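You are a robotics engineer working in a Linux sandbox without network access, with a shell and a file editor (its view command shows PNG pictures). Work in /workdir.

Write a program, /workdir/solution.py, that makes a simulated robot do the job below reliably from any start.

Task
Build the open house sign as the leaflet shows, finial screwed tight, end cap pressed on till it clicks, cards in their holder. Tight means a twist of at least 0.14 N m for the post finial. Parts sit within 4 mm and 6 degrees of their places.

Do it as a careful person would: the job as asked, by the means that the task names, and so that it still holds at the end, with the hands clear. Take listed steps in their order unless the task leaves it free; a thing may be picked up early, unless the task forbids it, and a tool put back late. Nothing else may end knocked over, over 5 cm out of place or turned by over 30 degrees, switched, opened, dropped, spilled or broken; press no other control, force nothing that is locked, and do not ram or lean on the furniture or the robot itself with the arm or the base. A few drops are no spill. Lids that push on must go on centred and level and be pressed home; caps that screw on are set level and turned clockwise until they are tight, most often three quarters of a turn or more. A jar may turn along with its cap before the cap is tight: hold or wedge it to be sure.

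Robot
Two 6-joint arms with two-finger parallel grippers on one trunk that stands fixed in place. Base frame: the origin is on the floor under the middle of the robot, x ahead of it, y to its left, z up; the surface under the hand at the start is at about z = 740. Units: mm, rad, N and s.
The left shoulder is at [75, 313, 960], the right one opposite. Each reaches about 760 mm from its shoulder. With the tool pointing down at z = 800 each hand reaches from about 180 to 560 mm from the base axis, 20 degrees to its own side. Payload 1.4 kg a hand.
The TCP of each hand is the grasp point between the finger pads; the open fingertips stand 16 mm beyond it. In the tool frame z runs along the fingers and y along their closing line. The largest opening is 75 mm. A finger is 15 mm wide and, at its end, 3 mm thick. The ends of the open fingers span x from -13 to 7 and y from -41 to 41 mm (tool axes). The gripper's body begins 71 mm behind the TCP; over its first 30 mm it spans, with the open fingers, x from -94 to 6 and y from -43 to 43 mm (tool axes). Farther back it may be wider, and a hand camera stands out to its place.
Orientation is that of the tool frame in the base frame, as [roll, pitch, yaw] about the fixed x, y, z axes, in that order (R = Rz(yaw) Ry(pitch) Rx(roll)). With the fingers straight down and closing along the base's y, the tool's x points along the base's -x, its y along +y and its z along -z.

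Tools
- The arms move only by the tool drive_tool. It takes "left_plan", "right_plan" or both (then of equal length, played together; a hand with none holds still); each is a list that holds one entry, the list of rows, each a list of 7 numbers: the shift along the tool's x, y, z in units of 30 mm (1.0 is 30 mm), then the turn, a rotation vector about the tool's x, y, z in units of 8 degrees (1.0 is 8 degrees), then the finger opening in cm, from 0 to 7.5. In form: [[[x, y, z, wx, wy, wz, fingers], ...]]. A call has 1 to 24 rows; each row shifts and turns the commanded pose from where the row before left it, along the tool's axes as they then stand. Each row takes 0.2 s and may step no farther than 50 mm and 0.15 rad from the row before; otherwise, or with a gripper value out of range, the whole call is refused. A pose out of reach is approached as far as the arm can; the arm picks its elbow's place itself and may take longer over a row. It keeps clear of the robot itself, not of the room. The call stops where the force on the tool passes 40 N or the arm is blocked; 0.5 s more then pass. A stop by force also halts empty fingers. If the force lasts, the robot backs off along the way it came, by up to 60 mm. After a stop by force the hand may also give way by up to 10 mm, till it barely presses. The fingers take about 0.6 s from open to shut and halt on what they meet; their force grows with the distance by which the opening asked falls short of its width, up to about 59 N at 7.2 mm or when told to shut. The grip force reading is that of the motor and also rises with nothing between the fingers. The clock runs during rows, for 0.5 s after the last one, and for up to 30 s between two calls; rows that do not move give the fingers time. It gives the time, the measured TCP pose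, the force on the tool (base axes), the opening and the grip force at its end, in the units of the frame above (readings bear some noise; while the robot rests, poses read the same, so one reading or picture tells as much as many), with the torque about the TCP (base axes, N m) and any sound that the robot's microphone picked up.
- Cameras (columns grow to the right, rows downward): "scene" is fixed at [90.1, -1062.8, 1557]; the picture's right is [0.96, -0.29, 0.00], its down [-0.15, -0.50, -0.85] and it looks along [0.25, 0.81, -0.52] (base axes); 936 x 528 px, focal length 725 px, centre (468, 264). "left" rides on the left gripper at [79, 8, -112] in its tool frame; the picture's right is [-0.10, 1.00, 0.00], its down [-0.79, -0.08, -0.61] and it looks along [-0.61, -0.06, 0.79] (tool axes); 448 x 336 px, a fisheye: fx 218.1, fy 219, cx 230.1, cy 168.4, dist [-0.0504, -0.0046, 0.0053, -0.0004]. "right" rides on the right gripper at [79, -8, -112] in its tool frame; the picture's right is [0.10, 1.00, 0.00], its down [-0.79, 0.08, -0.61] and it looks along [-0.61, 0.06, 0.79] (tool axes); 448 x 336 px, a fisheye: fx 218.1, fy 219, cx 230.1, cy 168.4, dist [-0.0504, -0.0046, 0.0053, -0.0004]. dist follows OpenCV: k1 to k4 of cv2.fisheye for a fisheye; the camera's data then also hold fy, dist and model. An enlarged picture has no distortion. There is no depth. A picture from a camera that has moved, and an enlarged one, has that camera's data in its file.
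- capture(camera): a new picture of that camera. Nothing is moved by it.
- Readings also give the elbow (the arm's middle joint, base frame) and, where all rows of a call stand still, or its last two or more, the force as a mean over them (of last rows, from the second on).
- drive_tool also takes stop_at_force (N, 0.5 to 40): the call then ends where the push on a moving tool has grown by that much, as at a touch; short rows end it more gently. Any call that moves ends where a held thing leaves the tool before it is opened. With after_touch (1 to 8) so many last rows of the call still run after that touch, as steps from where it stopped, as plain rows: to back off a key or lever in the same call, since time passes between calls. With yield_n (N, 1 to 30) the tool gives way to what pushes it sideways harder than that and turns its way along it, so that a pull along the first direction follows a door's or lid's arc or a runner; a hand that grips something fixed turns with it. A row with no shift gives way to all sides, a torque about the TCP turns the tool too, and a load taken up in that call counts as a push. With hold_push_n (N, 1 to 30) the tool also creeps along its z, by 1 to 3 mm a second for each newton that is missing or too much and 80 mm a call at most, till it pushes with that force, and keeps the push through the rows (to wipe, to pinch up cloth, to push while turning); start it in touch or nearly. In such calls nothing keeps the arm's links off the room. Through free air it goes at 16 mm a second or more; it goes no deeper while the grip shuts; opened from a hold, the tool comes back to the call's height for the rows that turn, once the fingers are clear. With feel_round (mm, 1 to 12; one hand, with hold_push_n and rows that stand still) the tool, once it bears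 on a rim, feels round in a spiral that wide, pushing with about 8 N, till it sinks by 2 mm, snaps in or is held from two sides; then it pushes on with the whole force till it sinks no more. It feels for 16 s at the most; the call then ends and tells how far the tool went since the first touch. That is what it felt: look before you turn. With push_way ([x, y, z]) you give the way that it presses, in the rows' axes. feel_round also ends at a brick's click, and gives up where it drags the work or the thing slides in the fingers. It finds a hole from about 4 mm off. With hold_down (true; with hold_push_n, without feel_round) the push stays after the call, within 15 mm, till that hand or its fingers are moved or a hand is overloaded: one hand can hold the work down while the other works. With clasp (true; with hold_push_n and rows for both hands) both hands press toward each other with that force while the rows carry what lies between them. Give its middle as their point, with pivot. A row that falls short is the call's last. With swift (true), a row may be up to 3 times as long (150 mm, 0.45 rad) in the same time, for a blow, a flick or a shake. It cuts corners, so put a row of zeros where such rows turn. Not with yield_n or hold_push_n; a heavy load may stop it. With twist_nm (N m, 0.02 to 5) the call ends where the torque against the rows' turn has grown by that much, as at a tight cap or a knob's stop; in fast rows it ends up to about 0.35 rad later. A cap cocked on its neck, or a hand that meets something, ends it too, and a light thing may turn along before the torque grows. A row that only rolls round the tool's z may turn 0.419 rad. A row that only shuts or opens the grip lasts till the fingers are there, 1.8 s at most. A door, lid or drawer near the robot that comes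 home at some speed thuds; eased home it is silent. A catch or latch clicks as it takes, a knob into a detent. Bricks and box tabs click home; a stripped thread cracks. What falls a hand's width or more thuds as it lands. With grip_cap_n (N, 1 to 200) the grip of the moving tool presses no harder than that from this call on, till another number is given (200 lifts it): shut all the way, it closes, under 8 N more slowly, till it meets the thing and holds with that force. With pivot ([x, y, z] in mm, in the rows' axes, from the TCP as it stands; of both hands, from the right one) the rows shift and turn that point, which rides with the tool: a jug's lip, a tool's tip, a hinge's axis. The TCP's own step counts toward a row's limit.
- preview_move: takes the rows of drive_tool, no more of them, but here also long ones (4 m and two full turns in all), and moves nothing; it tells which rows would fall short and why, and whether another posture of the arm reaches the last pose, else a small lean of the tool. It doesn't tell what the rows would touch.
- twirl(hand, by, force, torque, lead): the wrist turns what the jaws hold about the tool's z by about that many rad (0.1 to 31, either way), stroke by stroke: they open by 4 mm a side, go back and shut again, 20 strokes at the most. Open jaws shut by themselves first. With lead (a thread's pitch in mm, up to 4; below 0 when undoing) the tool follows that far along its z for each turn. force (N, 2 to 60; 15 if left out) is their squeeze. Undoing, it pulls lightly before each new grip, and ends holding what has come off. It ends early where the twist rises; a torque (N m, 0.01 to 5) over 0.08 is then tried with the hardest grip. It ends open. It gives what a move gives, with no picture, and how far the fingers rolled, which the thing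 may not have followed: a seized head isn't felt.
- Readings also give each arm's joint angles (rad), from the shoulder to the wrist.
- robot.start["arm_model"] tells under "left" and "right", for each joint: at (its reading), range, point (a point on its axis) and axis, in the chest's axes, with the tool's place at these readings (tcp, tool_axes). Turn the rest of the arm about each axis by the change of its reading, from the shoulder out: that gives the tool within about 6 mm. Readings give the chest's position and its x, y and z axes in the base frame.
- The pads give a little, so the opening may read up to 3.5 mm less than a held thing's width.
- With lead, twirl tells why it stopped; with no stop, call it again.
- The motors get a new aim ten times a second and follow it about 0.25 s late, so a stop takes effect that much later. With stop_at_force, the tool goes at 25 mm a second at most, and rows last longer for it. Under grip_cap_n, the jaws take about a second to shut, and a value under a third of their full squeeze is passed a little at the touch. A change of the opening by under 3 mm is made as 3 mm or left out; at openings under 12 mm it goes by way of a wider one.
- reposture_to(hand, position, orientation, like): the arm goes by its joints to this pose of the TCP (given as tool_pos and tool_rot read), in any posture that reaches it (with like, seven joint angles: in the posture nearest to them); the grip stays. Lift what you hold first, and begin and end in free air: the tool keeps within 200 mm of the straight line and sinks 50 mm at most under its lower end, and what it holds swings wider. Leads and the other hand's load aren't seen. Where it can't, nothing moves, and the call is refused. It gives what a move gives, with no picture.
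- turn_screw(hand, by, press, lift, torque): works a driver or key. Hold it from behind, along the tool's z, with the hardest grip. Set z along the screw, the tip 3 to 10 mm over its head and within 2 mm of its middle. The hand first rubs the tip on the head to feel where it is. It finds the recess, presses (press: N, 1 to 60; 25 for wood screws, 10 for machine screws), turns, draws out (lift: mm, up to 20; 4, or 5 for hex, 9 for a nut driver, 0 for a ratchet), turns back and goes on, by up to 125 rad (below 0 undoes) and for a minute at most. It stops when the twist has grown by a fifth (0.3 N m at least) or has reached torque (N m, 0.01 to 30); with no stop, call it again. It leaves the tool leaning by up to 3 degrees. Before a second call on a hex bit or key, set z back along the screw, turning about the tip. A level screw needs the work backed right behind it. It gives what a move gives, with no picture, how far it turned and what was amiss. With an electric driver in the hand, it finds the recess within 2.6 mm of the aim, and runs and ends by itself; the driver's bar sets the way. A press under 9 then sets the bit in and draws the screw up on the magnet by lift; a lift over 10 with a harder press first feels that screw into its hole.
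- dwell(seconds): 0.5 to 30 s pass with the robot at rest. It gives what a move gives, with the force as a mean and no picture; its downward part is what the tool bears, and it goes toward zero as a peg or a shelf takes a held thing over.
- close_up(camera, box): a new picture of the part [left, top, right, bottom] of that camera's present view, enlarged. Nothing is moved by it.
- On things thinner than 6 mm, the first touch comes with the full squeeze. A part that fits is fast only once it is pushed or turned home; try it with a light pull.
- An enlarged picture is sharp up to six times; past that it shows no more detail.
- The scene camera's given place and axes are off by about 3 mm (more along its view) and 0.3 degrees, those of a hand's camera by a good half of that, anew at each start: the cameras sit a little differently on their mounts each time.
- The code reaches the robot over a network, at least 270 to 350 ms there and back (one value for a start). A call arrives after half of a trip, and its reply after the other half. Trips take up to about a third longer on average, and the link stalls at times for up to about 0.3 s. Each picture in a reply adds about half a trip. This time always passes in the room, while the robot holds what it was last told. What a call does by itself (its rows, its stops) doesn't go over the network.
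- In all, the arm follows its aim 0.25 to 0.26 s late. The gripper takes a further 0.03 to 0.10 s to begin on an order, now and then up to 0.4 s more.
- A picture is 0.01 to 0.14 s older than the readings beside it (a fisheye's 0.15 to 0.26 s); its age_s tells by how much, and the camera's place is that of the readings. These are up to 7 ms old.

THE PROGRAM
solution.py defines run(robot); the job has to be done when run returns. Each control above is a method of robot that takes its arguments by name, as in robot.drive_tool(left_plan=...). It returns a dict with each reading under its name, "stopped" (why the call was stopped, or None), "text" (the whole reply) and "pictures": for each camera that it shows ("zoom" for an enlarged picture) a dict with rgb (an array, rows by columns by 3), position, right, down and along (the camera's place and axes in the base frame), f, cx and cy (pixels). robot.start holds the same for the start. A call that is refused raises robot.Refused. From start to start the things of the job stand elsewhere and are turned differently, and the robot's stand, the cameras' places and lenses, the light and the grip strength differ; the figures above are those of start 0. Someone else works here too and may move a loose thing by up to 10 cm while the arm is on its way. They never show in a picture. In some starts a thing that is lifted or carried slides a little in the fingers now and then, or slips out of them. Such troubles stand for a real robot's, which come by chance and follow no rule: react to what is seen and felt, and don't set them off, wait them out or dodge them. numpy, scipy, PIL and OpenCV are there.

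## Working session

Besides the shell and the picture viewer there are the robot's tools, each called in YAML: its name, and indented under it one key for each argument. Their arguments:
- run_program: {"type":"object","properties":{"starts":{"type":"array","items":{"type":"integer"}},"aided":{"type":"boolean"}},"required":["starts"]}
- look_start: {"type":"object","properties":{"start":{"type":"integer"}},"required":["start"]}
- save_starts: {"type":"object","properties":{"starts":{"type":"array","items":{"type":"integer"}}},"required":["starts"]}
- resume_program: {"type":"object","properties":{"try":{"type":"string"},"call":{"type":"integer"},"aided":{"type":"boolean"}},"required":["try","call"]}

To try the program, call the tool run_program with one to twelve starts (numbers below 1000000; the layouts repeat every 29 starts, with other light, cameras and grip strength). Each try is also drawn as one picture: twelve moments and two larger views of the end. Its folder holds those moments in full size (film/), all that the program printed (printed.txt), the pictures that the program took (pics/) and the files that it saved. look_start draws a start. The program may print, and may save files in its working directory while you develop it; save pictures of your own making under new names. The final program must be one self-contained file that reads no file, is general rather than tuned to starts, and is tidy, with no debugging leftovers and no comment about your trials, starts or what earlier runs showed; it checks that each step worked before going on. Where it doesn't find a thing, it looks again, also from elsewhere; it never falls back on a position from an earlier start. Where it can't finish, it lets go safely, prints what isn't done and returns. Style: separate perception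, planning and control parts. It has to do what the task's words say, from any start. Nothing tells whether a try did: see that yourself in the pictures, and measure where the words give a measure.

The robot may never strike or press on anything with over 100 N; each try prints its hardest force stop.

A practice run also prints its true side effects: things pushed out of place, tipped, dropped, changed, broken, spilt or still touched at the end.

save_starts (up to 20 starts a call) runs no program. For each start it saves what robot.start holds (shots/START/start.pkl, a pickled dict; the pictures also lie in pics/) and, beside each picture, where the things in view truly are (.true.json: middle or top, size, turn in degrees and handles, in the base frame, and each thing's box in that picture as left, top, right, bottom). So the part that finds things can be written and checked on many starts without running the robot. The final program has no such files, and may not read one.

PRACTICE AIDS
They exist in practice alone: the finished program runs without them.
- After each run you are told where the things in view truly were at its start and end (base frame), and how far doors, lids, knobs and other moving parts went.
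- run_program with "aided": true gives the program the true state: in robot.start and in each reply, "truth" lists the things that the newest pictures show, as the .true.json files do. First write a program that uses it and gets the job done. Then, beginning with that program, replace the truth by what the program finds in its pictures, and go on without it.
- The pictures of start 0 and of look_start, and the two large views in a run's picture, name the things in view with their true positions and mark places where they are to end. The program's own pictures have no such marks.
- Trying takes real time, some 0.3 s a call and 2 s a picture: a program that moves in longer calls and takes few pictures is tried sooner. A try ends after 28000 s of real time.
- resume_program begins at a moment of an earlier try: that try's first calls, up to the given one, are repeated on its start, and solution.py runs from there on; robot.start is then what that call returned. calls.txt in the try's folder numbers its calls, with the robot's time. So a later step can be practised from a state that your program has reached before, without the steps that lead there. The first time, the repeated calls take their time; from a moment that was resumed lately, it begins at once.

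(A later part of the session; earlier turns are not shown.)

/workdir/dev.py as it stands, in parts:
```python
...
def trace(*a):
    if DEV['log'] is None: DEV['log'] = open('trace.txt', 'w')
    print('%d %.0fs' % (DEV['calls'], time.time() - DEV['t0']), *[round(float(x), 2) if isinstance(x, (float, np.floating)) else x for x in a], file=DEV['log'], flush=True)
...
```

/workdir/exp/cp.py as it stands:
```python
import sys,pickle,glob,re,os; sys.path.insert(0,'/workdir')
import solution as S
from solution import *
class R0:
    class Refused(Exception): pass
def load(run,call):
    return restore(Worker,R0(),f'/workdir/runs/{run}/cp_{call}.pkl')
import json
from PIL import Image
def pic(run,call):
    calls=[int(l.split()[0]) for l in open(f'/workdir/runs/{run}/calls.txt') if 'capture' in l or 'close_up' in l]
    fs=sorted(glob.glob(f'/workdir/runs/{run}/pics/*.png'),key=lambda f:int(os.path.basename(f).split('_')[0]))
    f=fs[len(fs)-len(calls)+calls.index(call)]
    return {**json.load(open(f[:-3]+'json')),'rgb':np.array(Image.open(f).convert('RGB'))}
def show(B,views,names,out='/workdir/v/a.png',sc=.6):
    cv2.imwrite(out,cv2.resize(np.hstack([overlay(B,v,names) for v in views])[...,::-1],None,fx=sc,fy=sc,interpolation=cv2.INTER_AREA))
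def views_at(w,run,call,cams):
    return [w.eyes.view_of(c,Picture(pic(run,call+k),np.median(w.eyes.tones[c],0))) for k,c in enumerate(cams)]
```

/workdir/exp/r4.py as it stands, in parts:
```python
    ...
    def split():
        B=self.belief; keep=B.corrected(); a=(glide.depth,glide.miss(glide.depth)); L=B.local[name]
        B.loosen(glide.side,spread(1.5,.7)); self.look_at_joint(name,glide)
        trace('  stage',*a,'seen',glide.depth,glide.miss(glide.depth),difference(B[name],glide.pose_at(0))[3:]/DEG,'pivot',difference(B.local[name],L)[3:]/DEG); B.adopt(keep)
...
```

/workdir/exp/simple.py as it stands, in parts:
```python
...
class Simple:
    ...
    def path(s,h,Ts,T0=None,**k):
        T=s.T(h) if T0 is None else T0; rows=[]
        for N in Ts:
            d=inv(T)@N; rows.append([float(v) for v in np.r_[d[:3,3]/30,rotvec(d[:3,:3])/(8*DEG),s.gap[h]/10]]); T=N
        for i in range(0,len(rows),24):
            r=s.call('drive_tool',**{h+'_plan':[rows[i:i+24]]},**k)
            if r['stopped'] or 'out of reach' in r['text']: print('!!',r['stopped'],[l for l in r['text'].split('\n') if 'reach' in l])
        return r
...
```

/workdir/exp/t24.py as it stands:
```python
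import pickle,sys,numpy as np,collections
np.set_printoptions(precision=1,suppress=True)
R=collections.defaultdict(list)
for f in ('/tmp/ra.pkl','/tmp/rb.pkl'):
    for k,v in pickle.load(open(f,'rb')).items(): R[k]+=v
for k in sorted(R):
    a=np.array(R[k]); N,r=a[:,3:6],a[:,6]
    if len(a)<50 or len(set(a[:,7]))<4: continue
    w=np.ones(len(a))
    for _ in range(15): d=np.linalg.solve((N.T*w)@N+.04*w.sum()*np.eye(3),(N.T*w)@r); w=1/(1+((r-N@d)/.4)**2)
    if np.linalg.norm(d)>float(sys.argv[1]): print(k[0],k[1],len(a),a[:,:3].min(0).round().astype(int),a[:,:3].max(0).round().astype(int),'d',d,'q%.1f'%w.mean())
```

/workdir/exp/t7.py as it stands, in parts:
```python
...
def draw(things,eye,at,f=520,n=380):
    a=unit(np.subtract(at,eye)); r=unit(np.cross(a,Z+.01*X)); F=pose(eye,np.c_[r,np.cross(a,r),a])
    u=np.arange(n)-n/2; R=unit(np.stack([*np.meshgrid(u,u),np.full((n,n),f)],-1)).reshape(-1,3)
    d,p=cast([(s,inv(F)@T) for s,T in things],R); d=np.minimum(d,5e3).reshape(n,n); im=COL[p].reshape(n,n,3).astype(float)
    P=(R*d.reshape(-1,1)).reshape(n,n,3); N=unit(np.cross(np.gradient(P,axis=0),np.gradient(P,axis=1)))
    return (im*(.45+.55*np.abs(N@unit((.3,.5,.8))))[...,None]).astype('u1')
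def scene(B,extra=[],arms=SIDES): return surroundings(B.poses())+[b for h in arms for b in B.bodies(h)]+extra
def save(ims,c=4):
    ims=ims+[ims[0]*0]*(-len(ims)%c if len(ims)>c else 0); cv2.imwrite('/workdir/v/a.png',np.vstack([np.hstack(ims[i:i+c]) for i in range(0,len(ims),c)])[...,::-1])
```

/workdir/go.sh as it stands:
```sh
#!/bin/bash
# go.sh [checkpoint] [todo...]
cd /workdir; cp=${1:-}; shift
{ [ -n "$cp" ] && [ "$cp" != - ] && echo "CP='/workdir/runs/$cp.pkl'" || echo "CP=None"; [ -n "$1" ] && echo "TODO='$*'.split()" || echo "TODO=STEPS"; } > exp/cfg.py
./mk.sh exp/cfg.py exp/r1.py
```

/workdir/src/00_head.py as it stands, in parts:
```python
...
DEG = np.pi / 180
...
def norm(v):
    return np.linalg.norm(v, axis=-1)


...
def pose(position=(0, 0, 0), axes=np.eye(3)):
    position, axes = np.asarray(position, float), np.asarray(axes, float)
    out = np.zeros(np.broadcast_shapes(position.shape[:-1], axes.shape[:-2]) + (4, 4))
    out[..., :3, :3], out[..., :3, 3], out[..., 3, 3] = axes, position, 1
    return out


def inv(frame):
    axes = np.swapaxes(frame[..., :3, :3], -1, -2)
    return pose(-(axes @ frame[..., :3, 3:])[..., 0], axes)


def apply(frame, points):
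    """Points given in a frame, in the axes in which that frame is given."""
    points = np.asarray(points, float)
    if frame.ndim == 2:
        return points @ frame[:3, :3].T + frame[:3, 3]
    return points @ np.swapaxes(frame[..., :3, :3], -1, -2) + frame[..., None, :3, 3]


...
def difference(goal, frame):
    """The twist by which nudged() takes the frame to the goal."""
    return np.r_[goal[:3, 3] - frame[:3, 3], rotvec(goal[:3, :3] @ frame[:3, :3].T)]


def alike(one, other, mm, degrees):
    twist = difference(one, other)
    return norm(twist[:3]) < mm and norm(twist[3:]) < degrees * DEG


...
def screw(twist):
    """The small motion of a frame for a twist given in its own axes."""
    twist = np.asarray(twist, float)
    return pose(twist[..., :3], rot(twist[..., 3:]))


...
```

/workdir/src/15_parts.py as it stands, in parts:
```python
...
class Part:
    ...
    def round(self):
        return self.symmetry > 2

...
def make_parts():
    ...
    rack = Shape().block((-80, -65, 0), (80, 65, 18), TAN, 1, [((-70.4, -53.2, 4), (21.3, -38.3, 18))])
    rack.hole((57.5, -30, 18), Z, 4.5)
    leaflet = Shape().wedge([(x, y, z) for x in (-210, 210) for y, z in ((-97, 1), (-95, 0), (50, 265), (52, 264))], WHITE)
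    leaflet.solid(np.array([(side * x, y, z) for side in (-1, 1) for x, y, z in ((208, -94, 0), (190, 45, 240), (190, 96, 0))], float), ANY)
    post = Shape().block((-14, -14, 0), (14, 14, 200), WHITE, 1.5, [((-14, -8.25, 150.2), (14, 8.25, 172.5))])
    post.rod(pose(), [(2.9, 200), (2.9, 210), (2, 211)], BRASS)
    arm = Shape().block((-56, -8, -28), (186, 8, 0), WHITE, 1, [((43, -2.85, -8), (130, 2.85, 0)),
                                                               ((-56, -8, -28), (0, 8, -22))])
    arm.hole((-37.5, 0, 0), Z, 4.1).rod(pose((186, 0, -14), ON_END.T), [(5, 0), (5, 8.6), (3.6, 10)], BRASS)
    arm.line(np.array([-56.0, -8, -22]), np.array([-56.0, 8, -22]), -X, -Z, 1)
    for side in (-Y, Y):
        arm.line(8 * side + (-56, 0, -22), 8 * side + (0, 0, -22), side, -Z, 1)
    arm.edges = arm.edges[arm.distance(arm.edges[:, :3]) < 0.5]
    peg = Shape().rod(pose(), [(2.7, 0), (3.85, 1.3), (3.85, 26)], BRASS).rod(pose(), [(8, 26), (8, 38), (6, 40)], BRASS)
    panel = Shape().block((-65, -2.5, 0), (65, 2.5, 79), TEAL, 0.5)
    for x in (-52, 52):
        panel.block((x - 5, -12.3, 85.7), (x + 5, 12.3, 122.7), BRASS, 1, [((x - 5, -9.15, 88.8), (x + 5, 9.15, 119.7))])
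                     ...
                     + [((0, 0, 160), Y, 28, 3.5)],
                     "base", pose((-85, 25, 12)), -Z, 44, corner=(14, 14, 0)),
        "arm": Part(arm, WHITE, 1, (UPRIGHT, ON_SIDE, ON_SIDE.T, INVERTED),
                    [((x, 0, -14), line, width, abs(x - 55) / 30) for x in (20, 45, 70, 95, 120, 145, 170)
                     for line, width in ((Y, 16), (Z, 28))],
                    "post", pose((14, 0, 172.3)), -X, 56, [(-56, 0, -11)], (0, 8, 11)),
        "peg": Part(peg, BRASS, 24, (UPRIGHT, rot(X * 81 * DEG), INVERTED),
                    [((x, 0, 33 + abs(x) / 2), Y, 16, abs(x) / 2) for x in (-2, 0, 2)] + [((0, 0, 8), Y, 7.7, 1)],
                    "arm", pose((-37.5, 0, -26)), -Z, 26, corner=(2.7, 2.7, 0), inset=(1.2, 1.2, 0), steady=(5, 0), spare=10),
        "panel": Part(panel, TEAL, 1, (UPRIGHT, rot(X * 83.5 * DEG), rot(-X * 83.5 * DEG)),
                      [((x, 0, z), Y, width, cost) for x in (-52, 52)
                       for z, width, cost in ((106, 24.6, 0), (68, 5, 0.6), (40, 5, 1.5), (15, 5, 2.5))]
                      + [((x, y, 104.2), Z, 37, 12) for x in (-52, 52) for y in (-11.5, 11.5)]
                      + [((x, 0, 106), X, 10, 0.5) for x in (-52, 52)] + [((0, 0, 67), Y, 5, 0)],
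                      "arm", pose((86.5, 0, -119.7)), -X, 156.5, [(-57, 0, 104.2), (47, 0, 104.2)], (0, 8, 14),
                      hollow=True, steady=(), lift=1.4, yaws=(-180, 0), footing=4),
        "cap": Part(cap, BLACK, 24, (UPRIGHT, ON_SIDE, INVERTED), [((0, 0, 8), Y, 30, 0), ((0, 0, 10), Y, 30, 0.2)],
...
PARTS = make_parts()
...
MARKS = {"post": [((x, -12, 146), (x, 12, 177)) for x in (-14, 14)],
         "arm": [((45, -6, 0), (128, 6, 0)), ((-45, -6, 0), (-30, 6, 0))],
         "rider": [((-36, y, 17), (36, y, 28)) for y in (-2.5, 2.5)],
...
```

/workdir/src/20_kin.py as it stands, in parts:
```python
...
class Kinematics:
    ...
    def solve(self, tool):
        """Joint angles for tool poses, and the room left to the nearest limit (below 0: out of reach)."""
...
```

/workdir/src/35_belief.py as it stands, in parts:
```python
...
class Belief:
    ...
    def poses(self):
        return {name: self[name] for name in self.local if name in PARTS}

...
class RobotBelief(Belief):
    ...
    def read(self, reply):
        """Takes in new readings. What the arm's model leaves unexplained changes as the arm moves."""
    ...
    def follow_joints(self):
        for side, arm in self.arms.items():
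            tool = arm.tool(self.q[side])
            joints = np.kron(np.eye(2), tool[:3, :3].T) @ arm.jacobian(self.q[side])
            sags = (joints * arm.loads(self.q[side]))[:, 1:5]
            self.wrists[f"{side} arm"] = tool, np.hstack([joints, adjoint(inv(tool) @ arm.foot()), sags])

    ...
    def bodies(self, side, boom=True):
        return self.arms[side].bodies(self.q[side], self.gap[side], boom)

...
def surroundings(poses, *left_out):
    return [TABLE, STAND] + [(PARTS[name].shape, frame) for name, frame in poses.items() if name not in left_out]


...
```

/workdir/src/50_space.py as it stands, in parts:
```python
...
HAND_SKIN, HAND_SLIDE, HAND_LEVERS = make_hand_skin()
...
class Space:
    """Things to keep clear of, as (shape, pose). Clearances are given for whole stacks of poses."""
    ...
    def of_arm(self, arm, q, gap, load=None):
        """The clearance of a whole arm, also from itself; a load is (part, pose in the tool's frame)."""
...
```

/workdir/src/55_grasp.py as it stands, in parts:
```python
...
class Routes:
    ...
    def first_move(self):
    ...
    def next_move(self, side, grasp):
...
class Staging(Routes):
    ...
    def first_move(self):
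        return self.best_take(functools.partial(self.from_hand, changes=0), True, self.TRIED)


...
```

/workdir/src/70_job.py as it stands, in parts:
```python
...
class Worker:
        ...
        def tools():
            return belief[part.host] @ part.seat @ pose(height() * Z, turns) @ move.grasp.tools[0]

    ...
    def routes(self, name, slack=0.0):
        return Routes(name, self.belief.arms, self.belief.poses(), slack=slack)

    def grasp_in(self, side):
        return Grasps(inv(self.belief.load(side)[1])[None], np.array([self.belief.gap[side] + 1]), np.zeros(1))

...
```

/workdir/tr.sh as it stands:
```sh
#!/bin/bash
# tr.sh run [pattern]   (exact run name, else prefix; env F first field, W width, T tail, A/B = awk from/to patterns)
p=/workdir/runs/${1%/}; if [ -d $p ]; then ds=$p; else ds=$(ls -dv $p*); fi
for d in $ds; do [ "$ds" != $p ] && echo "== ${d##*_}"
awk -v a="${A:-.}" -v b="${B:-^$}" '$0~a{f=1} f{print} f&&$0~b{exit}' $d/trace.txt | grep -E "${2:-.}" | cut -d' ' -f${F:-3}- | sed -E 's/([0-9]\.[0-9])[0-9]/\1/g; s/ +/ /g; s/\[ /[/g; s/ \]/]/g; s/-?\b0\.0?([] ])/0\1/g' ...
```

```bash
cd /workdir && sed -i 's/arm.hole((-37.5, 0, 0)/arm.hole((-39.5, 0, 0)/; s/pose((-37.5, 0, -26))/pose((-39.5, 0, -26))/; s/((-45, -6, 0), (-30, 6, 0))/((-47, -6, 0), (-32, 6, 0))/' src/15_parts.py && ./go.sh - && cd exp && export OMP_NUM_THREADS=1; cp /tmp/rb.pkl /tmp/rb0.pkl; python3 t23.py /tmp/ra.pkl peg; cp /tmp/ra.pkl /tmp/rb.pkl; python3 t24.py 0.25 | grep -E '^(arm|post)' | sed -E 's/ +/ /g; s/\[ /[/g'; cd ..; A='MOVE panel take' ./tr.sh 040_start13 'MOVE|TROUBLE|TEXT|held|seen|steer|FIND|gap' | head -44
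```

```text
arm 2 2544 [-54 -8 -1] [181 -8 0] d [0. -0.2 -0.3] q0.7
arm 7 514 [-56 -6 -1] [-55 6 0] d [-0.2 0. -0.3] q0.6
arm 9 818 [-56 -8 -22] [-55 -7 -2] d [0.3 -0.2 0. ] q0.7
arm 15 302 [44 3 -8] [94 3 -8] d [0. -0. -1.] q0.8
arm 25 640 [-55 -8 -22] [-2 -8 -22] d [-0. 0.3 0.4] q0.8
arm 28 216 [-56 -7 -22] [-56 7 -22] d [0.2 0. 0.3] q0.7
post 2 1060 [-11 -14 199] [11 -13 200] d [-0. -0.2 -0.4] q0.8
post 8 864 [13 -12 198] [14 11 200] d [0.2 -0. -0.3] q0.8
post 20 168 [14 -8 172] [14 8 172] d [0.1 0. -1.2] q0.6
post 23 214 [14 -8 151] [14 -8 172] d [0. 0.4 -0. ] q0.7
post 26 58 [-3 0 200] [-1 3 200] d [-0.1 0.4 0.3] q0.7
post 30 58 [-3 0 210] [-1 3 210] d [0.9 0.3 0.5] q0.7
post 31 128 [-3 -3 210] [0 -1 210] d [0.9 0.1 1. ] q0.5
post 33 118 [0 0 211] [2 2 211] d [0.1 0.3 -0.2] q0.8
post 36 70 [1 -2 211] [2 0 211] d [0.3 -0.4 -0. ] q0.6
MOVE panel take right 19.5 
steer -30.0 [2.7 -2.2 2.3] [0.2 -0.2 -0.2]
steer -30.0 [2.4 -0.6 2.2] [0.2 -0.2 -0.1]
steer -16 [0.9 0.2 0.5] [0.3 -0.2 -0.2]
steer -6 [0.3 -1.1 -1.3] [0.2 -0.1 -0.3]
steer 0 [-1.0 -0.5 -2.7] [0.4 -0.1 -0.3]
steer 0 [0 0.4 -0.2] [0.5 -0.2 -0.3]
gap 9.4 10.0
held [-1.5 0 -0.4 -0.3 0 -0.4]
MOVE panel hand over right 19.0 
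steer -30.0 [-2.4 1.1 -2.0] [0.7 0.7 0.4]
steer -30.0 [-0.5 -0.3 0.1] [0.4 0 0.2]
steer -16 [0.3 10.7 3.1] [2.2 -0.2 1.8]
steer -6 [2.5 17.7 1.4] [4.4 -0.7 2.9]
steer 0 [5.0 21.6 -3.3] [6.6 0 4.4]
TROUBLE something holds the left hand off its way
FIND rack 0 0.7 off 3mm 0deg
MOVE panel hand over right 18.8 
steer -30.0 [-2.1 1.2 -1.9] [0.5 0.1 0]
steer -30.0 [-1.8 0.8 -1.9] [0.5 0.3 0.5]
steer -16 [-0.3 9.6 4.6] [2.5 -0.3 1.7]
steer -6 [0.6 17.4 2.8] [5.0 -1.0 2.8]
steer 0 [5.5 21.1 -0.3] [6.7 -0.5 4.4]
TROUBLE something holds the left hand off its way
FIND rack 0 0.3 off 5mm 179deg
MOVE panel hand over right 18.8 
steer -30.0 [-0.8 1.0 0.9] [0 -0.3 0]
steer -16 [0.9 11.9 6.1] [2.2 -0.6 1.9]
steer -6 [2.9 18.3 1.2] [5.5 -1.1 3.1]
TROUBLE something holds the left hand off its way
FIND rack 0 0.7 off 3mm 179deg
MOVE panel hand over right 19.0 
steer -30.0 [-1.3 2.5 0] [0.4 -0.1 0.1]
steer -16 [0.3 11.3 3.5] [3.2 -0.3 2.2]
steer -6 [2.5 17.3 2.4] [4.5 -1.1 3.3]
TROUBLE something holds the left hand off its way
FIND rack 0 0.7 off 3mm 1deg
MOVE panel hand over right 19.1 
steer -30.0 [-0.3 2.7 -1.2] [1.1 -0.1 0.1]
steer -16 [0.7 11.2 4.0] [3.3 -0.6 2.0]
steer -6 [3.1 18.1 2.1] [4.8 -0.5 3.1]
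TROUBLE something holds the left hand off its way
FIND rack 0 0.7 off 4mm 1deg
MOVE panel hand over right 19.2 
```

```bash
cd /workdir && A='MOVE panel hand over' B=TROUBLE F=1 ./tr.sh 040_start13 'fit|steer' | cut -c1-60; grep "checkpoint panel" runs/040_start13/trace.txt | head -2; sed -n 1,66p src/20_kin.py; cat src/50_space.py | sed -n 1,69p; sed -n 1,30p exp/t7.py
```

```text
425 1073s fit#152 panel n265 f65 w48 moved 3.2mm 0.6deg
426 1075s steer -30.0 [-2.4 1.1 -2.0] [0.7 0.7 0.4]
427 1076s steer -30.0 [-0.5 -0.3 0.1] [0.4 0 0.2]
428 1078s steer -16 [0.3 10.7 3.1] [2.2 -0.2 1.8]
429 1080s steer -6 [2.5 17.7 1.4] [4.4 -0.7 2.9]
432 1083s fit#153 panel n238 f63 w57 moved 5.2mm 1.4deg
433 1085s steer 0 [5.0 21.6 -3.3] [6.6 0 4.4]
420 1056s checkpoint panel take
# ======================================================================================
# Models: the robot
# ======================================================================================

SIDES = ("left", "right")
OTHER = dict(zip(SIDES, SIDES[::-1]))
WIDEST = 75.0
FINGERTIP = 16.0
CAMERA_SPOT = (79, 0, -112)


def boxes(*ends):
    shape = Shape()
    for low, high in ends:
        shape.solid(corners(low, high), ANY)
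    return shape


def make_finger(side):
    """A finger of the shut gripper, in the tool's frame."""
    def cut(z, x_low, x_high, y_low, y_high):
        return [(x, side * y, z) for x in (x_low, x_high) for y in (y_low, y_high)]

    cuts = [cut(FINGERTIP, -5, 6, 0, 3), cut(-8, -28, 6.5, 0, 6.5), cut(-44, -70, 7, 0, 20), cut(-55, -96, 7, 0, 25),
            cut(-74, -96, 8, 0, 26)]
    finger = Shape()
    for near, far in zip(cuts, cuts[1:]):
        finger.solid(np.array(near + far, float), BLACK)
    return finger


FINGERS = {side: make_finger(side) for side in (-1, 1)}
PALM = boxes(((-94, -48, -92), (11, 48, -68)), ((-74, -30, -200), (-14, 30, -90)))
CAMERA_BOOM = boxes(((-14, -12, -135), (80, 12, -118)), ((76, -21, -138), (104, 21, -106)))
LIMBS = {
    1: boxes(((-42, -45, -60), (42, 45, 305))),
    2: boxes(((-40, -45, -40), (60, 45, 90)), ((40, -35, 28), (278, 35, 92))),
    3: boxes(((-32, -42, -32), (45, 42, 70)), ((36, -42, -25), (112, 42, 100))),
}
STAND = (boxes(((-140, -490, 835), (130, 490, 900)), ((-110, -55, 0), (60, 55, 1500)), ((-110, -90, 1500), (220, 90, 1900))),
         pose())


def axis_turns(axis, angles):
    i, j = (axis + 1) % 3, (axis + 2) % 3
    out = np.zeros(np.shape(angles) + (3, 3))
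    out[..., axis, axis] = 1
    out[..., i, i] = out[..., j, j] = np.cos(angles)
    out[..., j, i] = np.sin(angles)
    out[..., i, j] = -out[..., j, i]
    return out


def hand_bodies(tool, gap, boom=True):
    fingers = [(finger, tool @ pose(side * gap / 2 * Y)) for side, finger in FINGERS.items()]
    return fingers + [(PALM, tool)] + [(CAMERA_BOOM, tool)] * boom


class Kinematics:
    """One arm. Its six angles are zero with the upper arm upright and the tool pointing ahead.

    flaws says how the arm differs from its drawing: the offsets of the six joints, the twist of
    its foot, and how far joints 2 to 5 sag for each N m. With no flaws it is the arm as read.
    """

    AXES = (2, 1, 1, 1, 2, 0)
# ======================================================================================
# Planning: free space
# ======================================================================================

AMPLE = 25.0  # clearances are not measured beyond this


def make_hand_skin():
    """Points on the hand, how each moves with the opening, and how far each is from the fingertips."""
    def from_tip(points):
        return norm(points - FINGERTIP * Z)

    skins = [(shape.skin(lambda p: min(3 + 0.17 * from_tip(p), 13 if p[2] > -72 else 40)), side)
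             for side, shape in [*FINGERS.items(), (0, PALM), (0, CAMERA_BOOM)]]
    points = np.vstack([skin for skin, _ in skins])
    return points, np.vstack([np.tile(side * Y / 2, (len(skin), 1)) for skin, side in skins]), from_tip(points)


HAND_SKIN, HAND_SLIDE, HAND_LEVERS = make_hand_skin()
LIMB_SKINS = {link: shape.skin(lambda p: 55) for link, shape in LIMBS.items()}
LIMB_SKINS[1] = LIMB_SKINS[1][LIMB_SKINS[1][:, 2] > 150]


@functools.cache
def part_skin(name):
    return PARTS[name].shape.skin(lambda p: 12)


class Space:
    """Things to keep clear of, as (shape, pose). Clearances are given for whole stacks of poses."""

    def __init__(self, things):
        self.things = [(shape, inv(frame).astype(np.float32)) for shape, frame in things]

    def clearance(self, frames, skin, margins=0.0):
        least, margins = np.full(len(frames), AMPLE), np.broadcast_to(margins, len(skin))
        middle = (skin.min(0) + skin.max(0)) / 2
        radius = (norm(skin - middle) + margins).max()
        frames, skin = frames.astype(np.float32), skin.astype(np.float32)
        for shape, back in self.things:
            local = back @ frames
            outside = np.abs(apply(local, [middle])[:, 0] - shape.middle) - (shape.high - shape.middle)
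            near = np.flatnonzero((norm(np.maximum(outside, 0)) < radius + least) & (least > -AMPLE))
            if len(near):
                points = local[near, :3, :3] @ skin.T + local[near, :3, 3:]
                outside = np.maximum(points - shape.high[:, None], shape.low[:, None] - points).max(1)
                which, point = np.nonzero(outside - margins < least[near, None])
                if len(which):
                    np.minimum.at(least, near[which], shape.distance(points[which, :, point]) - margins[point])
        return least

    def of_hand(self, tools, gap, sway=0.04):
        """The clearance of a hand that may be turned by an angle about its fingertips."""
        return self.clearance(tools, HAND_SKIN + gap * HAND_SLIDE, sway * HAND_LEVERS)

    def of_limbs(self, frames):
        return np.min([self.clearance(frames[link], skin, 8.0) for link, skin in LIMB_SKINS.items()], 0)

    def of_arm(self, arm, q, gap, load=None):
        """The clearance of a whole arm, also from itself; a load is (part, pose in the tool's frame)."""
        frames = arm.frames(q)
        found, outermost = [self.of_limbs(frames), self.of_hand(frames[-1], gap)], HAND_SKIN[HAND_SKIN[:, 0] > 60]
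        if load:
            carried = apply(load[1], part_skin(load[0]))
            found, outermost = found + [self.clearance(frames[-1], carried)], np.vstack([outermost, carried])
        found += [Space([(LIMBS[k], pose())]).clearance(inv(frames[k]) @ frames[-1], outermost) for k in (1, 2)]
        return np.min(found, 0)


import sys,pickle,time; sys.path.insert(0,'/workdir')
import solution as S
from solution import *
S.trace=print
def tb(k,i=1): return pickle.load(open(f'/workdir/runs/mock{k}/tb{i}.pkl','rb'))
COL=np.array([(255,255,255)]*12); 
for p,c in ((GREEN,(90,130,95)),(WHITE,(240,240,240)),(BROWN,(110,65,45)),(TAN,(210,165,105)),(BRASS,(220,190,60)),(TEAL,(30,110,130)),(RED,(200,40,40)),(BLACK,(50,50,55)),(LABEL,(230,210,150)),(ANY,(130,130,150))): COL[p]=c
def draw(things,eye,at,f=520,n=380):
    a=unit(np.subtract(at,eye)); r=unit(np.cross(a,Z+.01*X)); F=pose(eye,np.c_[r,np.cross(a,r),a])
    u=np.arange(n)-n/2; R=unit(np.stack([*np.meshgrid(u,u),np.full((n,n),f)],-1)).reshape(-1,3)
    d,p=cast([(s,inv(F)@T) for s,T in things],R); d=np.minimum(d,5e3).reshape(n,n); im=COL[p].reshape(n,n,3).astype(float)
    P=(R*d.reshape(-1,1)).reshape(n,n,3); N=unit(np.cross(np.gradient(P,axis=0),np.gradient(P,axis=1)))
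    return (im*(.45+.55*np.abs(N@unit((.3,.5,.8))))[...,None]).astype('u1')
def scene(B,extra=[],arms=SIDES): return surroundings(B.poses())+[b for h in arms for b in B.bodies(h)]+extra
def save(ims,c=4):
    ims=ims+[ims[0]*0]*(-len(ims)%c if len(ims)>c else 0); cv2.imwrite('/workdir/v/a.png',np.vstack([np.hstack(ims[i:i+c]) for i in range(0,len(ims),c)])[...,::-1])
```

```bash
cd /workdir/exp && cat > t25.py <<'EOF'
from cp import *
from t7 import draw,scene,save
w=load('040_start13',420); B=w.belief
m=w.routes('panel').next_move('right',w.grasp_in('right')); print(m.kind,m.cost,m.grasp.tools[0],inv(B.local['panel']),m.gap)
B.q['right']=B.arms['right'].solve(m.part@inv(B.local['panel']))[0]; B.follow_joints()
for d in (-40,-30,-20,-10,0):
    q,r=B.arms['left'].solve(m.part@m.grasp.tools[0]@pose(d*Z)); print(d,q,r,[Space([b]).of_arm(B.arms['left'],q[None],m.gap)[0].round() for b in B.bodies('right')])
B.q['left']=q; B.gap['left']=m.gap; B.follow_joints(); c=B['left'][:3,3]; print(B.q['right'])
im=cv2.imread('/workdir/runs/040_start13/f153.jpg')[...,::-1]
save([draw(scene(B),c+e,c,330) for e in ((500,100,100),(100,0,550))]+[cv2.resize(im[:,-448:],(380,380))])
EOF
python3 t25.py
```

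```text
hand over 19.073450225336842 [[-0.64 -0.    0.77  0.  ]
 [ 0.   -1.    0.    0.  ]
 [ 0.77 -0.    0.64 67.  ]
 [ 0.    0.    0.    1.  ]] [[ -0.01  -1.     0.01 -52.01]
 [ -0.34   0.01   0.94  -0.15]
 [ -0.94   0.    -0.34 104.4 ]
 [  0.     0.     0.     1.  ]] 19.0
-40 [-0.09  0.45  0.24  1.02 -1.21 -1.37] 0.32101356883553356 [np.float64(25.0), np.float64(25.0), np.float64(25.0), np.float64(25.0), np.float64(25.0), np.float64(25.0), np.float64(25.0)]
-30 [-0.11  0.44  0.27  0.94 -1.22 -1.45] 0.31863838647626763 [np.float64(25.0), np.float64(25.0), np.float64(25.0), np.float64(25.0), np.float64(25.0), np.float64(25.0), np.float64(25.0)]
-20 [-0.14  0.43  0.3   0.85 -1.22 -1.52] 0.31803792375429074 [np.float64(25.0), np.float64(25.0), np.float64(25.0), np.float64(25.0), np.float64(25.0), np.float64(25.0), np.float64(25.0)]
-10 [-0.16  0.42  0.33  0.76 -1.22 -1.59] 0.31922418160403576 [np.float64(25.0), np.float64(25.0), np.float64(25.0), np.float64(25.0), np.float64(25.0), np.float64(25.0), np.float64(25.0)]
0 [-0.19  0.42  0.36  0.67 -1.21 -1.66] 0.322173554527005 [np.float64(25.0), np.float64(25.0), np.float64(25.0), np.float64(25.0), np.float64(25.0), np.float64(25.0), np.float64(25.0)]
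[ 1.07  0.07  0.65 -0.5  -0.92  1.27]
```

View /workdir/v/a.png

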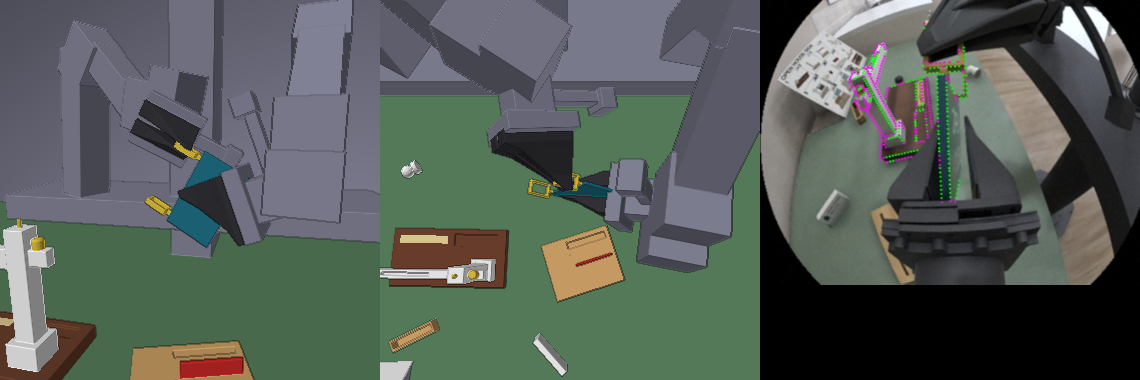

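```bash
cd /workdir && cat src/52_path.py | sed -n 1,75p; grep -n "def skin" -A14 src/10_shape.py; ./tr.sh 040_start4 'DROP|FOUND|FETCHED|FIND|MOVE|TROUBLE' | sed -n '13,60p' | cut -c1-70 | tr '\n' '|'; echo;  ./tr.sh 040_start8 'DROP|FOUND|FETCHED|FIND|MOVE|TROUBLE' | sed -n '12,36p' | cut -c1-70 | tr '\n' '|'; cd exp; python3 - <<'EOF'
from cp import *
for run in ['040_start1']:
  last=None
  for l in open(f'/workdir/runs/{run}/trace.txt'):
    if 'checkpoint' in l:
        b=load(run,l.split()[0]).belief['base']
        if last is not None and not alike(b,last,4,1.5): print(run,l.strip(),difference(b,last)/(1,1,1,DEG,DEG,DEG))
        last=b
EOF
```

```text
# ======================================================================================
# Planning: paths and viewpoints
# ======================================================================================

MIRRORS = {"left": np.ones(6), "right": np.array([-1, 1, 1, 1, -1, -1])}
PARKED = {side: mirror * (0.35, -0.35, -0.1, 1.35, 0, 0) for side, mirror in MIRRORS.items()}
LOOKOUTS = {side: mirror * [(-0.15, 0.6, -0.35, 1.5, 0.55, 1.65), (-1.0, 0.55, -0.4, 1.2, 0.55, 1.9),
                            (-0.7, -0.05, 0.2, 1.35, 0.2, -0.6)] for side, mirror in MIRRORS.items()}
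JOINT_LEVERS = np.array([450, 450, 380, 250, 190, 110])  # about how far the hand goes for a radian of each joint
CLUTTER = Space([(TABLE[0], pose(70 * Z))])              # loose things may have been moved anywhere below this


def joint_line(start, end, step):
    return np.linspace(start, end, int(norm((end - start) * JOINT_LEVERS) / step) + 2)


def escapes(arm, q, random):
    """Postures that lie on straight ways up and back from a given one."""
    tool = arm.tool(q)
    ways = unit(random.uniform(0.2, 1, (24, 2)) @ [Z, -tool[:3, 2]] + random.normal(0, (1, 1, 0.2), (24, 3)))
    found, room = arm.solve(shifted(tool, np.vstack([step * ways for step in (25, 60, 120, 200)])))
    return found[room > 0.03]


def cheapest_chain(nodes, free):
    """The shortest chain from the first posture to the second whose links are all free, or None."""
    spans = norm((nodes[:, None] - nodes) * JOINT_LEVERS)
    lengths, tried = np.full(spans.shape, np.inf), np.eye(len(nodes), dtype=bool)
    is_sound = functools.cache(lambda a, b: free(joint_line(nodes[a], nodes[b], 8)).all())
    for end in (1, 0) * 4:
        reached = np.isfinite(dijkstra(lengths, indices=end))
        outer = np.flatnonzero(~reached)
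        inner = np.where(reached & ~tried, spans, np.inf)[outer].argmin(1)
        outer, inner = (each[~tried[outer, inner]] for each in (outer, inner))
        tried[outer, inner] = tried[inner, outer] = True
        for share in (0.5, 0.1, 0.25, 0.75, 0.04, 0.9, 0.17, 0.37, 0.62):
            keep = free(nodes[inner] + share * (nodes[outer] - nodes[inner]))
            outer, inner = outer[keep], inner[keep]
        lengths[outer, inner] = lengths[inner, outer] = spans[outer, inner] + 20
        while (before := dijkstra(lengths, indices=1, return_predecessors=True)[1])[0] >= 0:
            chain = [0]
            while chain[-1] != 1 and is_sound(chain[-1], before[chain[-1]]):
                chain.append(before[chain[-1]])
            if chain[-1] == 1:
                return list(nodes[cut_short(chain, is_sound)[1:]])
            lengths[chain[-1], before[chain[-1]]] = lengths[before[chain[-1]], chain[-1]] = np.inf
    return None


def cut_short(chain, is_sound):
    far = max((k for k in range(1, len(chain)) if is_sound(chain[0], chain[k])), default=0)
    return chain[:1] + (cut_short(chain[far:], is_sound) if far else [])


def find_path(arm, space, gap, load, start, goal):
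    """Joint waypoints that keep well clear of everything, except close to both ends; None if there are none.

    A load is not swung out wide of the ground between the ends, so that it stays over the table.
    """
    def clearances(q):
        return np.stack([each.of_arm(arm, q, gap, load) for each in (space, CLUTTER)], 1)

    def free(q, care):
        places = arm.tool(q)[:, :3, 3]
        away = norm(places[:, None] - end_places)
        needed = np.minimum((end_clearances - (5 - 4 * care, 6) + care * away[..., None] * (0.1, 0.2)).min(1), (5 + 9 * care, 0))
        wide = (places - np.clip(places, np.minimum(end_places.min(0), 380), end_places.max(0)))[:, :2]
        return (clearances(q) >= needed).all(1) & (care * norm(wide) * bool(load) < 60)

    ends, random = np.array([start, goal]), np.random.default_rng(0)
    end_clearances, end_places = clearances(ends), arm.tool(ends)[:, :3, 3]
    if free(joint_line(start, goal, 8), 1).all():
        return [goal]
    for count, care in ((120, 1), (200, 0.6), (400, 0.2)):
        shares = np.clip(random.uniform(-0.4, 1.4, (count, 1)), 0, 1)
193:    def skin(self, spacing):
194-        """Points spread over the shape, corners first; spacing gives their distance at given points."""
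195-        points = [self.vertices]
196-        for hull in self.hulls:
197-            for a, b, c in hull[ConvexHull(hull).simplices]:
198-                for start, end in ((a, b), (b, c), (c, a), (a, (b + c) / 2), (b, (c + a) / 2), (c, (a + b) / 2)):
199-                    points.append(np.linspace(start, end, int(norm(end - start) / 2) + 2))
200-        points, kept = np.vstack(points), []
201-        while len(points):
202-            kept.append(points[0])
203-            points = points[norm(points - points[0]) > spacing(points[0])]
204-        return np.array(kept)
205-
206-
TROUBLE a move was stopped: stopped in row 5 (right hand): the held th|FIND post 0 0.5 off 3mm 2deg|FIND finial 0 0.1 off 664mm 28deg|FOUND post [1. 0 0 754.3] [740.0, 768.0]|MOVE post take right 3.0 |FETCHED post True|MOVE arm take right 6.2 |DROP arm|FIND arm 0 0.1 off 727mm 180deg|FIND arm 14 0.7 off 3mm 127deg|FIND finial 0 0.1 off 663mm 27deg|FOUND arm [-0.1 0.9 -0.1 771.6] [739.0, 791.0]|MOVE arm take left 9.6 |TROUBLE the arm didn't stay where it was set down|FIND arm 0 0.4 off 3mm 120deg|FIND arm 14 0.4 off 3mm 120deg|FIND finial 0 0.1 off 661mm 27deg|FOUND arm [0 -1. 0 748.1] [740.0, 756.0]|MOVE arm take left 13.8 |FETCHED arm True|MOVE cards take left 4.1 |DROP cards|FIND cards 0 0.3 off 19mm 0deg|FIND cards 14 0.7 off 4mm 63deg|FIND finial 0 0.1 off 660mm 26deg|FOUND cards [0 0.8 0.4 747.4] [740.0, 774.0]|MOVE cards shove None inf 2.0 |TROUBLE no way is found to bring the cards to its place|FIND finial 0 0.1 off 661mm 26deg|FOUND cards [0 0.8 0.4 747.3] [740.0, 774.0]|MOVE cards shove None inf 2.0 |TROUBLE no way is found to bring the cards to its place|FETCHED cards False|FIND finial 0 0.1 off 661mm 26deg|FIND finial 14 0.1 off 661mm 26deg|MOVE finial take right 4.1 |DROP finial|FIND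 finial 0 0.1 off 446mm 69deg|FIND finial 14 0.5 off 2mm 3deg|FOUND finial [0 1. 0 776.9] [756.0, 798.0]|MOVE finial take right 4.7 |FETCHED finial True|
MOVE rider take left 23.8 2.0 |DROP rider|FIND panel 0 0.6 off 6mm 7deg|FIND rider 0 0.6 off 4mm 90deg|FOUND rider [0 -1. 0 742.4] [740.0, 745.0]|MOVE rider shove None inf 2.0 |TROUBLE no way is found to bring the rider to its place|FOUND rider [0 -1. 0 742.5] [740.0, 745.0]|MOVE rider shove None inf 2.0 |TROUBLE no way is found to bring the rider to its place|FETCHED rider False|MOVE cap shove right 1.1 2.0 |MOVE cap shove right 1.0 2.0 |MOVE cap shove right 1.0 2.0 |MOVE cap shove right 1.0 2.0 |MOVE cap shove right 1.1 2.0 |MOVE cap shove right 1.1 2.0 |MOVE cap shove right 1.1 2.0 |MOVE cap shove right 1.0 2.0 |MOVE cap shove right 1.0 2.0 |MOVE cap shove right 1.0 2.0 |MOVE cap shove right 1.0 2.0 |MOVE cap shove right 1.1 2.0 |MOVE cap shove right 1.0 2.0 |MOVE cap shove right 1.0 2.0 |
```

```bash
cd /workdir/exp; cat > t26.py <<'EOF'
from cp import *
from t7 import draw,scene,save
S.trace=lambda *a:None
def cps(run): return [(int(l.split()[0]),l.split(None,3)[3].strip()) for l in open(f'/workdir/runs/{run}/trace.txt') if ' checkpoint ' in l]
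if __name__=='__main__':
    c=cps('040_start1')
    for k,t in c[:1]+c[-1:]: b=load('040_start1',k).belief['base']; print(t,b[:2,3],np.arctan2(b[1,0],b[0,0])/DEG)
    for name in ('finial','cap','peg'):
      for d in sorted(glob.glob('/workdir/runs/039*')+glob.glob('/workdir/runs/040*')):
        run=os.path.basename(d); L=open(d+'/trace.txt').read().split('\n')
        for i,l in enumerate(L):
            if l.endswith(f'checkpoint {name} take'):
                B=load(run,l.split()[0]).belief; h=np.array(L[i-1].split('[')[1][:-1].split(),float); g=[m for m in L[i-6:i] if ' gap ' in m][-1].split()[3:]
                plan=inv(screw(h*(1,1,1,DEG,DEG,DEG)))@B.local[name]; mid=[p[0] for p in PARTS[name].pinches if p[2]==float(g[1])][name=='peg']
                print(name[0],'%.0f:%.1f/%.0f'%(apply(plan,mid)[2],float(g[0])-float(g[1]),norm(h[3:])),end=' | ')
      print()
    print(cps('040_start7')[-2:],cps('040_start5')[-2:],len(HAND_SKIN))
EOF
python3 t26.py; cd ..; A='turned too far' B='met something' ./tr.sh 040_start7 'steer|finial n|LAG|press'
```

```text
surveyed [ 465.27 -176.62] -89.88339737821467
holder take [ 466.42 -176.6 ] -89.58064573327863
f 9:-3.4/1 | f 5:-3.2/0 | f 9:-3.4/1 | f 9:-2.1/1 | f 9:-3.4/0 | f 9:-3.2/3 | f 9:-2.4/1 | f 9:-3.2/1 | f 9:-1.6/1 | f 9:-2.1/2 | f 9:-3.0/0 | f 9:-3.2/1 | f 9:-3.2/1 | f 9:-2.9/1 | f 5:-3.2/9 | 
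c 11:-1.5/1 | c 11:-1.4/1 | c 11:-1.4/2 | c 11:-1.4/1 | c 11:-1.4/1 | c 11:-1.2/1 | c 11:-1.1/2 | c 11:-1.5/1 | c 11:-1.5/1 | c 11:-1.4/1 | c 11:-2.4/1 | c 11:-1.8/2 | c 11:-1.2/1 | c 11:-1.5/1 | 
p -0:-1.6/0 | p 11:-1.6/1 | p 11:-1.4/1 | p 11:-1.4/0 | p 9:-1.6/1 | p 11:-1.4/0 | p 9:-1.4/4 | p 11:-1.7/0 | p 11:-1.7/0 | p 11:-1.5/12 | p 11:-1.6/0 | p 11:-1.6/0 | p 9:-1.6/1 | p 11:-1.6/0 | p 0:-1.6/2 | p 11:-1.6/0 | p 11:-1.2/1 | p 5:-1.6/0 | p 11:-1.6/0 | p 11:-1.6/1 | p 11:-1.4/0 | p -0:-1.4/0 | p 11:-1.4/0 | p 11:-1.4/1 | p 11:-1.4/0 | p 11:-1.4/1 | p 11:-1.4/1 | p 11:-1.3/1 | p 11:-1.4/1 | p 11:-1.6/0 | 
[(704, 'finial lined up'), (745, 'finial set down')] [(308, 'peg take'), (311, 'peg lined up')] 276
fit#249 finial n140 f56 w34 moved 0.8mm 0.2deg
fit#255 finial n285 f80 w50 moved 0.9mm 0.2deg
steer -16 [-0.2 0 0] [-0.2 0.4 0.4]
steer -9 [0.3 -0.5 0.5] [-0.2 0.3 0.4]
steer -4 [-0.8 -0.7 0.4] [-0.2 0.2 0.2]
press 1 1.5 0 -> 0.5 [-0.3 -0.2 0] [-0.2 0.1 0.2] [1.7, 1.5, 6.0]
fit#257 finial n189 f75 w41 moved 1.1mm 2.7deg
fit#259 finial n183 f81 w50 moved 1.2mm 0.5deg
steer -30.0 [-0.3 0.6 -0.1] [0.2 -0.1 0.3]
steer -16 [-0.5 1.4 -0.4] [0.4 0.1 0.2]
LAG [5.5 1.9 -7.4 0.2 -0.9 -0.2] [-0.6 0.3 0.7 0.4 0.3 -1.0] [-0.2, 1.0, 6.3]
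steer -6 [-5.1 -3.1 6.3] [-0.2 0.9 -0.1]
fit#261 finial n193 f68 w46 moved 0.7mm 0.1deg
LAG [13.3 7.4 -9.1 2.3 -3.8 -0.3] [-0.6 0.4 0.7 0.4 0.2 -1.0] [1.6, 0.5, 13.7]
```

```bash
cd /workdir/exp; cat > t27.py <<'EOF'
from t26 import *
w=load('040_start7',745); B=w.belief; m=w.routes('finial').first_move(); T=m.part@m.grasp.tools[0]; print(m.cost,T[:3],B['finial'][:3])
B.q['left']=B.arms['left'].solve(T@pose(-12*Z))[0]; B.gap['left']=m.gap; B.follow_joints(); c=T[:3,3]+60*Z
print({n:Space([t]).of_arm(B.arms['left'],B.q['left'][None],m.gap)[0].round() for n,t in zip(['table','stand',*B.poses()],surroundings(B.poses()))})
ims=[draw(scene(B,arms=['left']),c+e,c,500) for e in ((-30,-520,40),(300,-300,300))]+[cv2.resize(cv2.imread('/workdir/runs/040_start7/f261.jpg')[:,k:k+448,::-1],(380,380)) for k in (0,448)]
save(ims)
EOF
python3 t27.py; cd ..; A='MOVE holder place' ./tr.sh 040_start1 'MOVE|LAG|held|gap|steer|seen|TROUBLE|edge|press' | head -24;  ./tr.sh 040_start1 'MOVE holder|gap|held' | tail -9
```

```text
3.937230841528096 [[ -0.81  -0.5    0.3  290.83]
 [ -0.47   0.87   0.17 129.57]
 [ -0.34   0.    -0.94 760.64]] [[  0.     0.5   -0.87 300.12]
 [  0.    -0.87  -0.5  134.94]
 [ -1.    -0.    -0.   755.98]]
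{'table': np.float64(15.0), 'stand': np.float64(24.0), 'base': np.float64(25.0), 'rack': np.float64(25.0), 'panel': np.float64(25.0), 'rider': np.float64(25.0), 'leaflet': np.float64(25.0), 'holder': np.float64(25.0), 'arm': np.float64(25.0), 'cards': np.float64(25.0), 'finial': np.float64(7.0), 'cap': np.float64(25.0), 'peg': np.float64(25.0), 'post': np.float64(25.0)}
MOVE holder place right 2.0 
LAG [-19.2 4.4 -7.6 -0.6 5.3 0.7] [0.1 0.5 0.3 0.4 0.3 1.7] [-1.2, -8.0, 5.6]
LAG [-18.9 3.7 -8.9 -0.6 5. 0.6] [0.1 0.5 0.3 0.5 0.3 1.7] [0.7, -6.5, 4.2]
TROUBLE the right hand met something
LAG [-20.7 2.8 -8.7 -0.5 4.8 0.9] [0.1 0.5 0.3 0.5 0.3 1.7] [-2.3, -7.0, 4.3]
LAG [-20.7 3.6 -7.9 -0.5 4.9 1.0] [0.1 0.5 0.3 0.5 0.3 1.7] [-0.7, -5.6, 5.1]
MOVE holder place right 1.5 
LAG [-23.1 3.1 -8.3 -0.7 5.0 1.7] [0.1 0.6 0.2 0.5 0.3 1.6] [-2.2, -5.2, 4.8]
LAG [-22.6 3.2 -8.4 -0.7 5.2 1.6] [0.1 0.6 0.2 0.5 0.3 1.6] [2.2, -4.4, 2.8]
TROUBLE the right hand met something
LAG [-8.9 0.2 -3.8 -0.3 3. -0.1] [0.1 0.5 0.3 0.5 0.3 1.6] [3.3, -0.6, 0.1]
LAG [-8.9 0.2 -3.8 -0.3 3. -0.1] [0.1 0.5 0.3 0.5 0.3 1.6] [3.3, -0.6, 0.1]
MOVE holder place right 2.2 
LAG [-19.0 2.7 -9.3 -1.3 3.7 1.7] [0.2 0.6 0.1 0.6 0.3 1.6] [-1.1, -5.4, 6.8]
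LAG [-19.9 2.8 -9.8 -1.3 4.1 1.6] [0.2 0.6 0.1 0.6 0.3 1.6] [2.3, -5.1, 5.0]
TROUBLE the right hand met something
LAG [-20.3 3.2 -9.1 -1.0 4.5 1.3] [0.2 0.6 0.1 0.6 0.3 1.6] [1.7, -5.6, 3.9]
LAG [-20.7 3.1 -8.6 -0.9 4.3 1.2] [0.2 0.6 0.1 0.6 0.3 1.6] [1.1, -5.2, 6.6]
MOVE holder place right 1.5 
LAG [-23.4 3.2 -10.8 -1.2 5.3 0.9] [0.2 0.6 0.1 0.6 0.3 1.6] [-0.1, -8.5, 6.3]
LAG [-24.3 3.1 -11.5 -1.3 5.5 1.0] [0.2 0.6 0.2 0.6 0.3 1.6] [0.6, -7.6, 6.8]
TROUBLE the right hand met something
steer -16 [-1.6 -1.8 -1.2] [-0.8 0.6 -0.5]
steer -9 [-1.6 -1.4 -0.6] [-0.2 0.1 -0.4]
MOVE holder take right 6.1 
MOVE holder take right 6.2 
MOVE holder take right 6.2 
gap 4.5 5.5
held [-4.6 -0.2 3.1 -0.3 -1.8 0]
MOVE holder place right 2.0 
MOVE holder place right 1.5 
MOVE holder place right 2.2 
MOVE holder place right 1.5 
```

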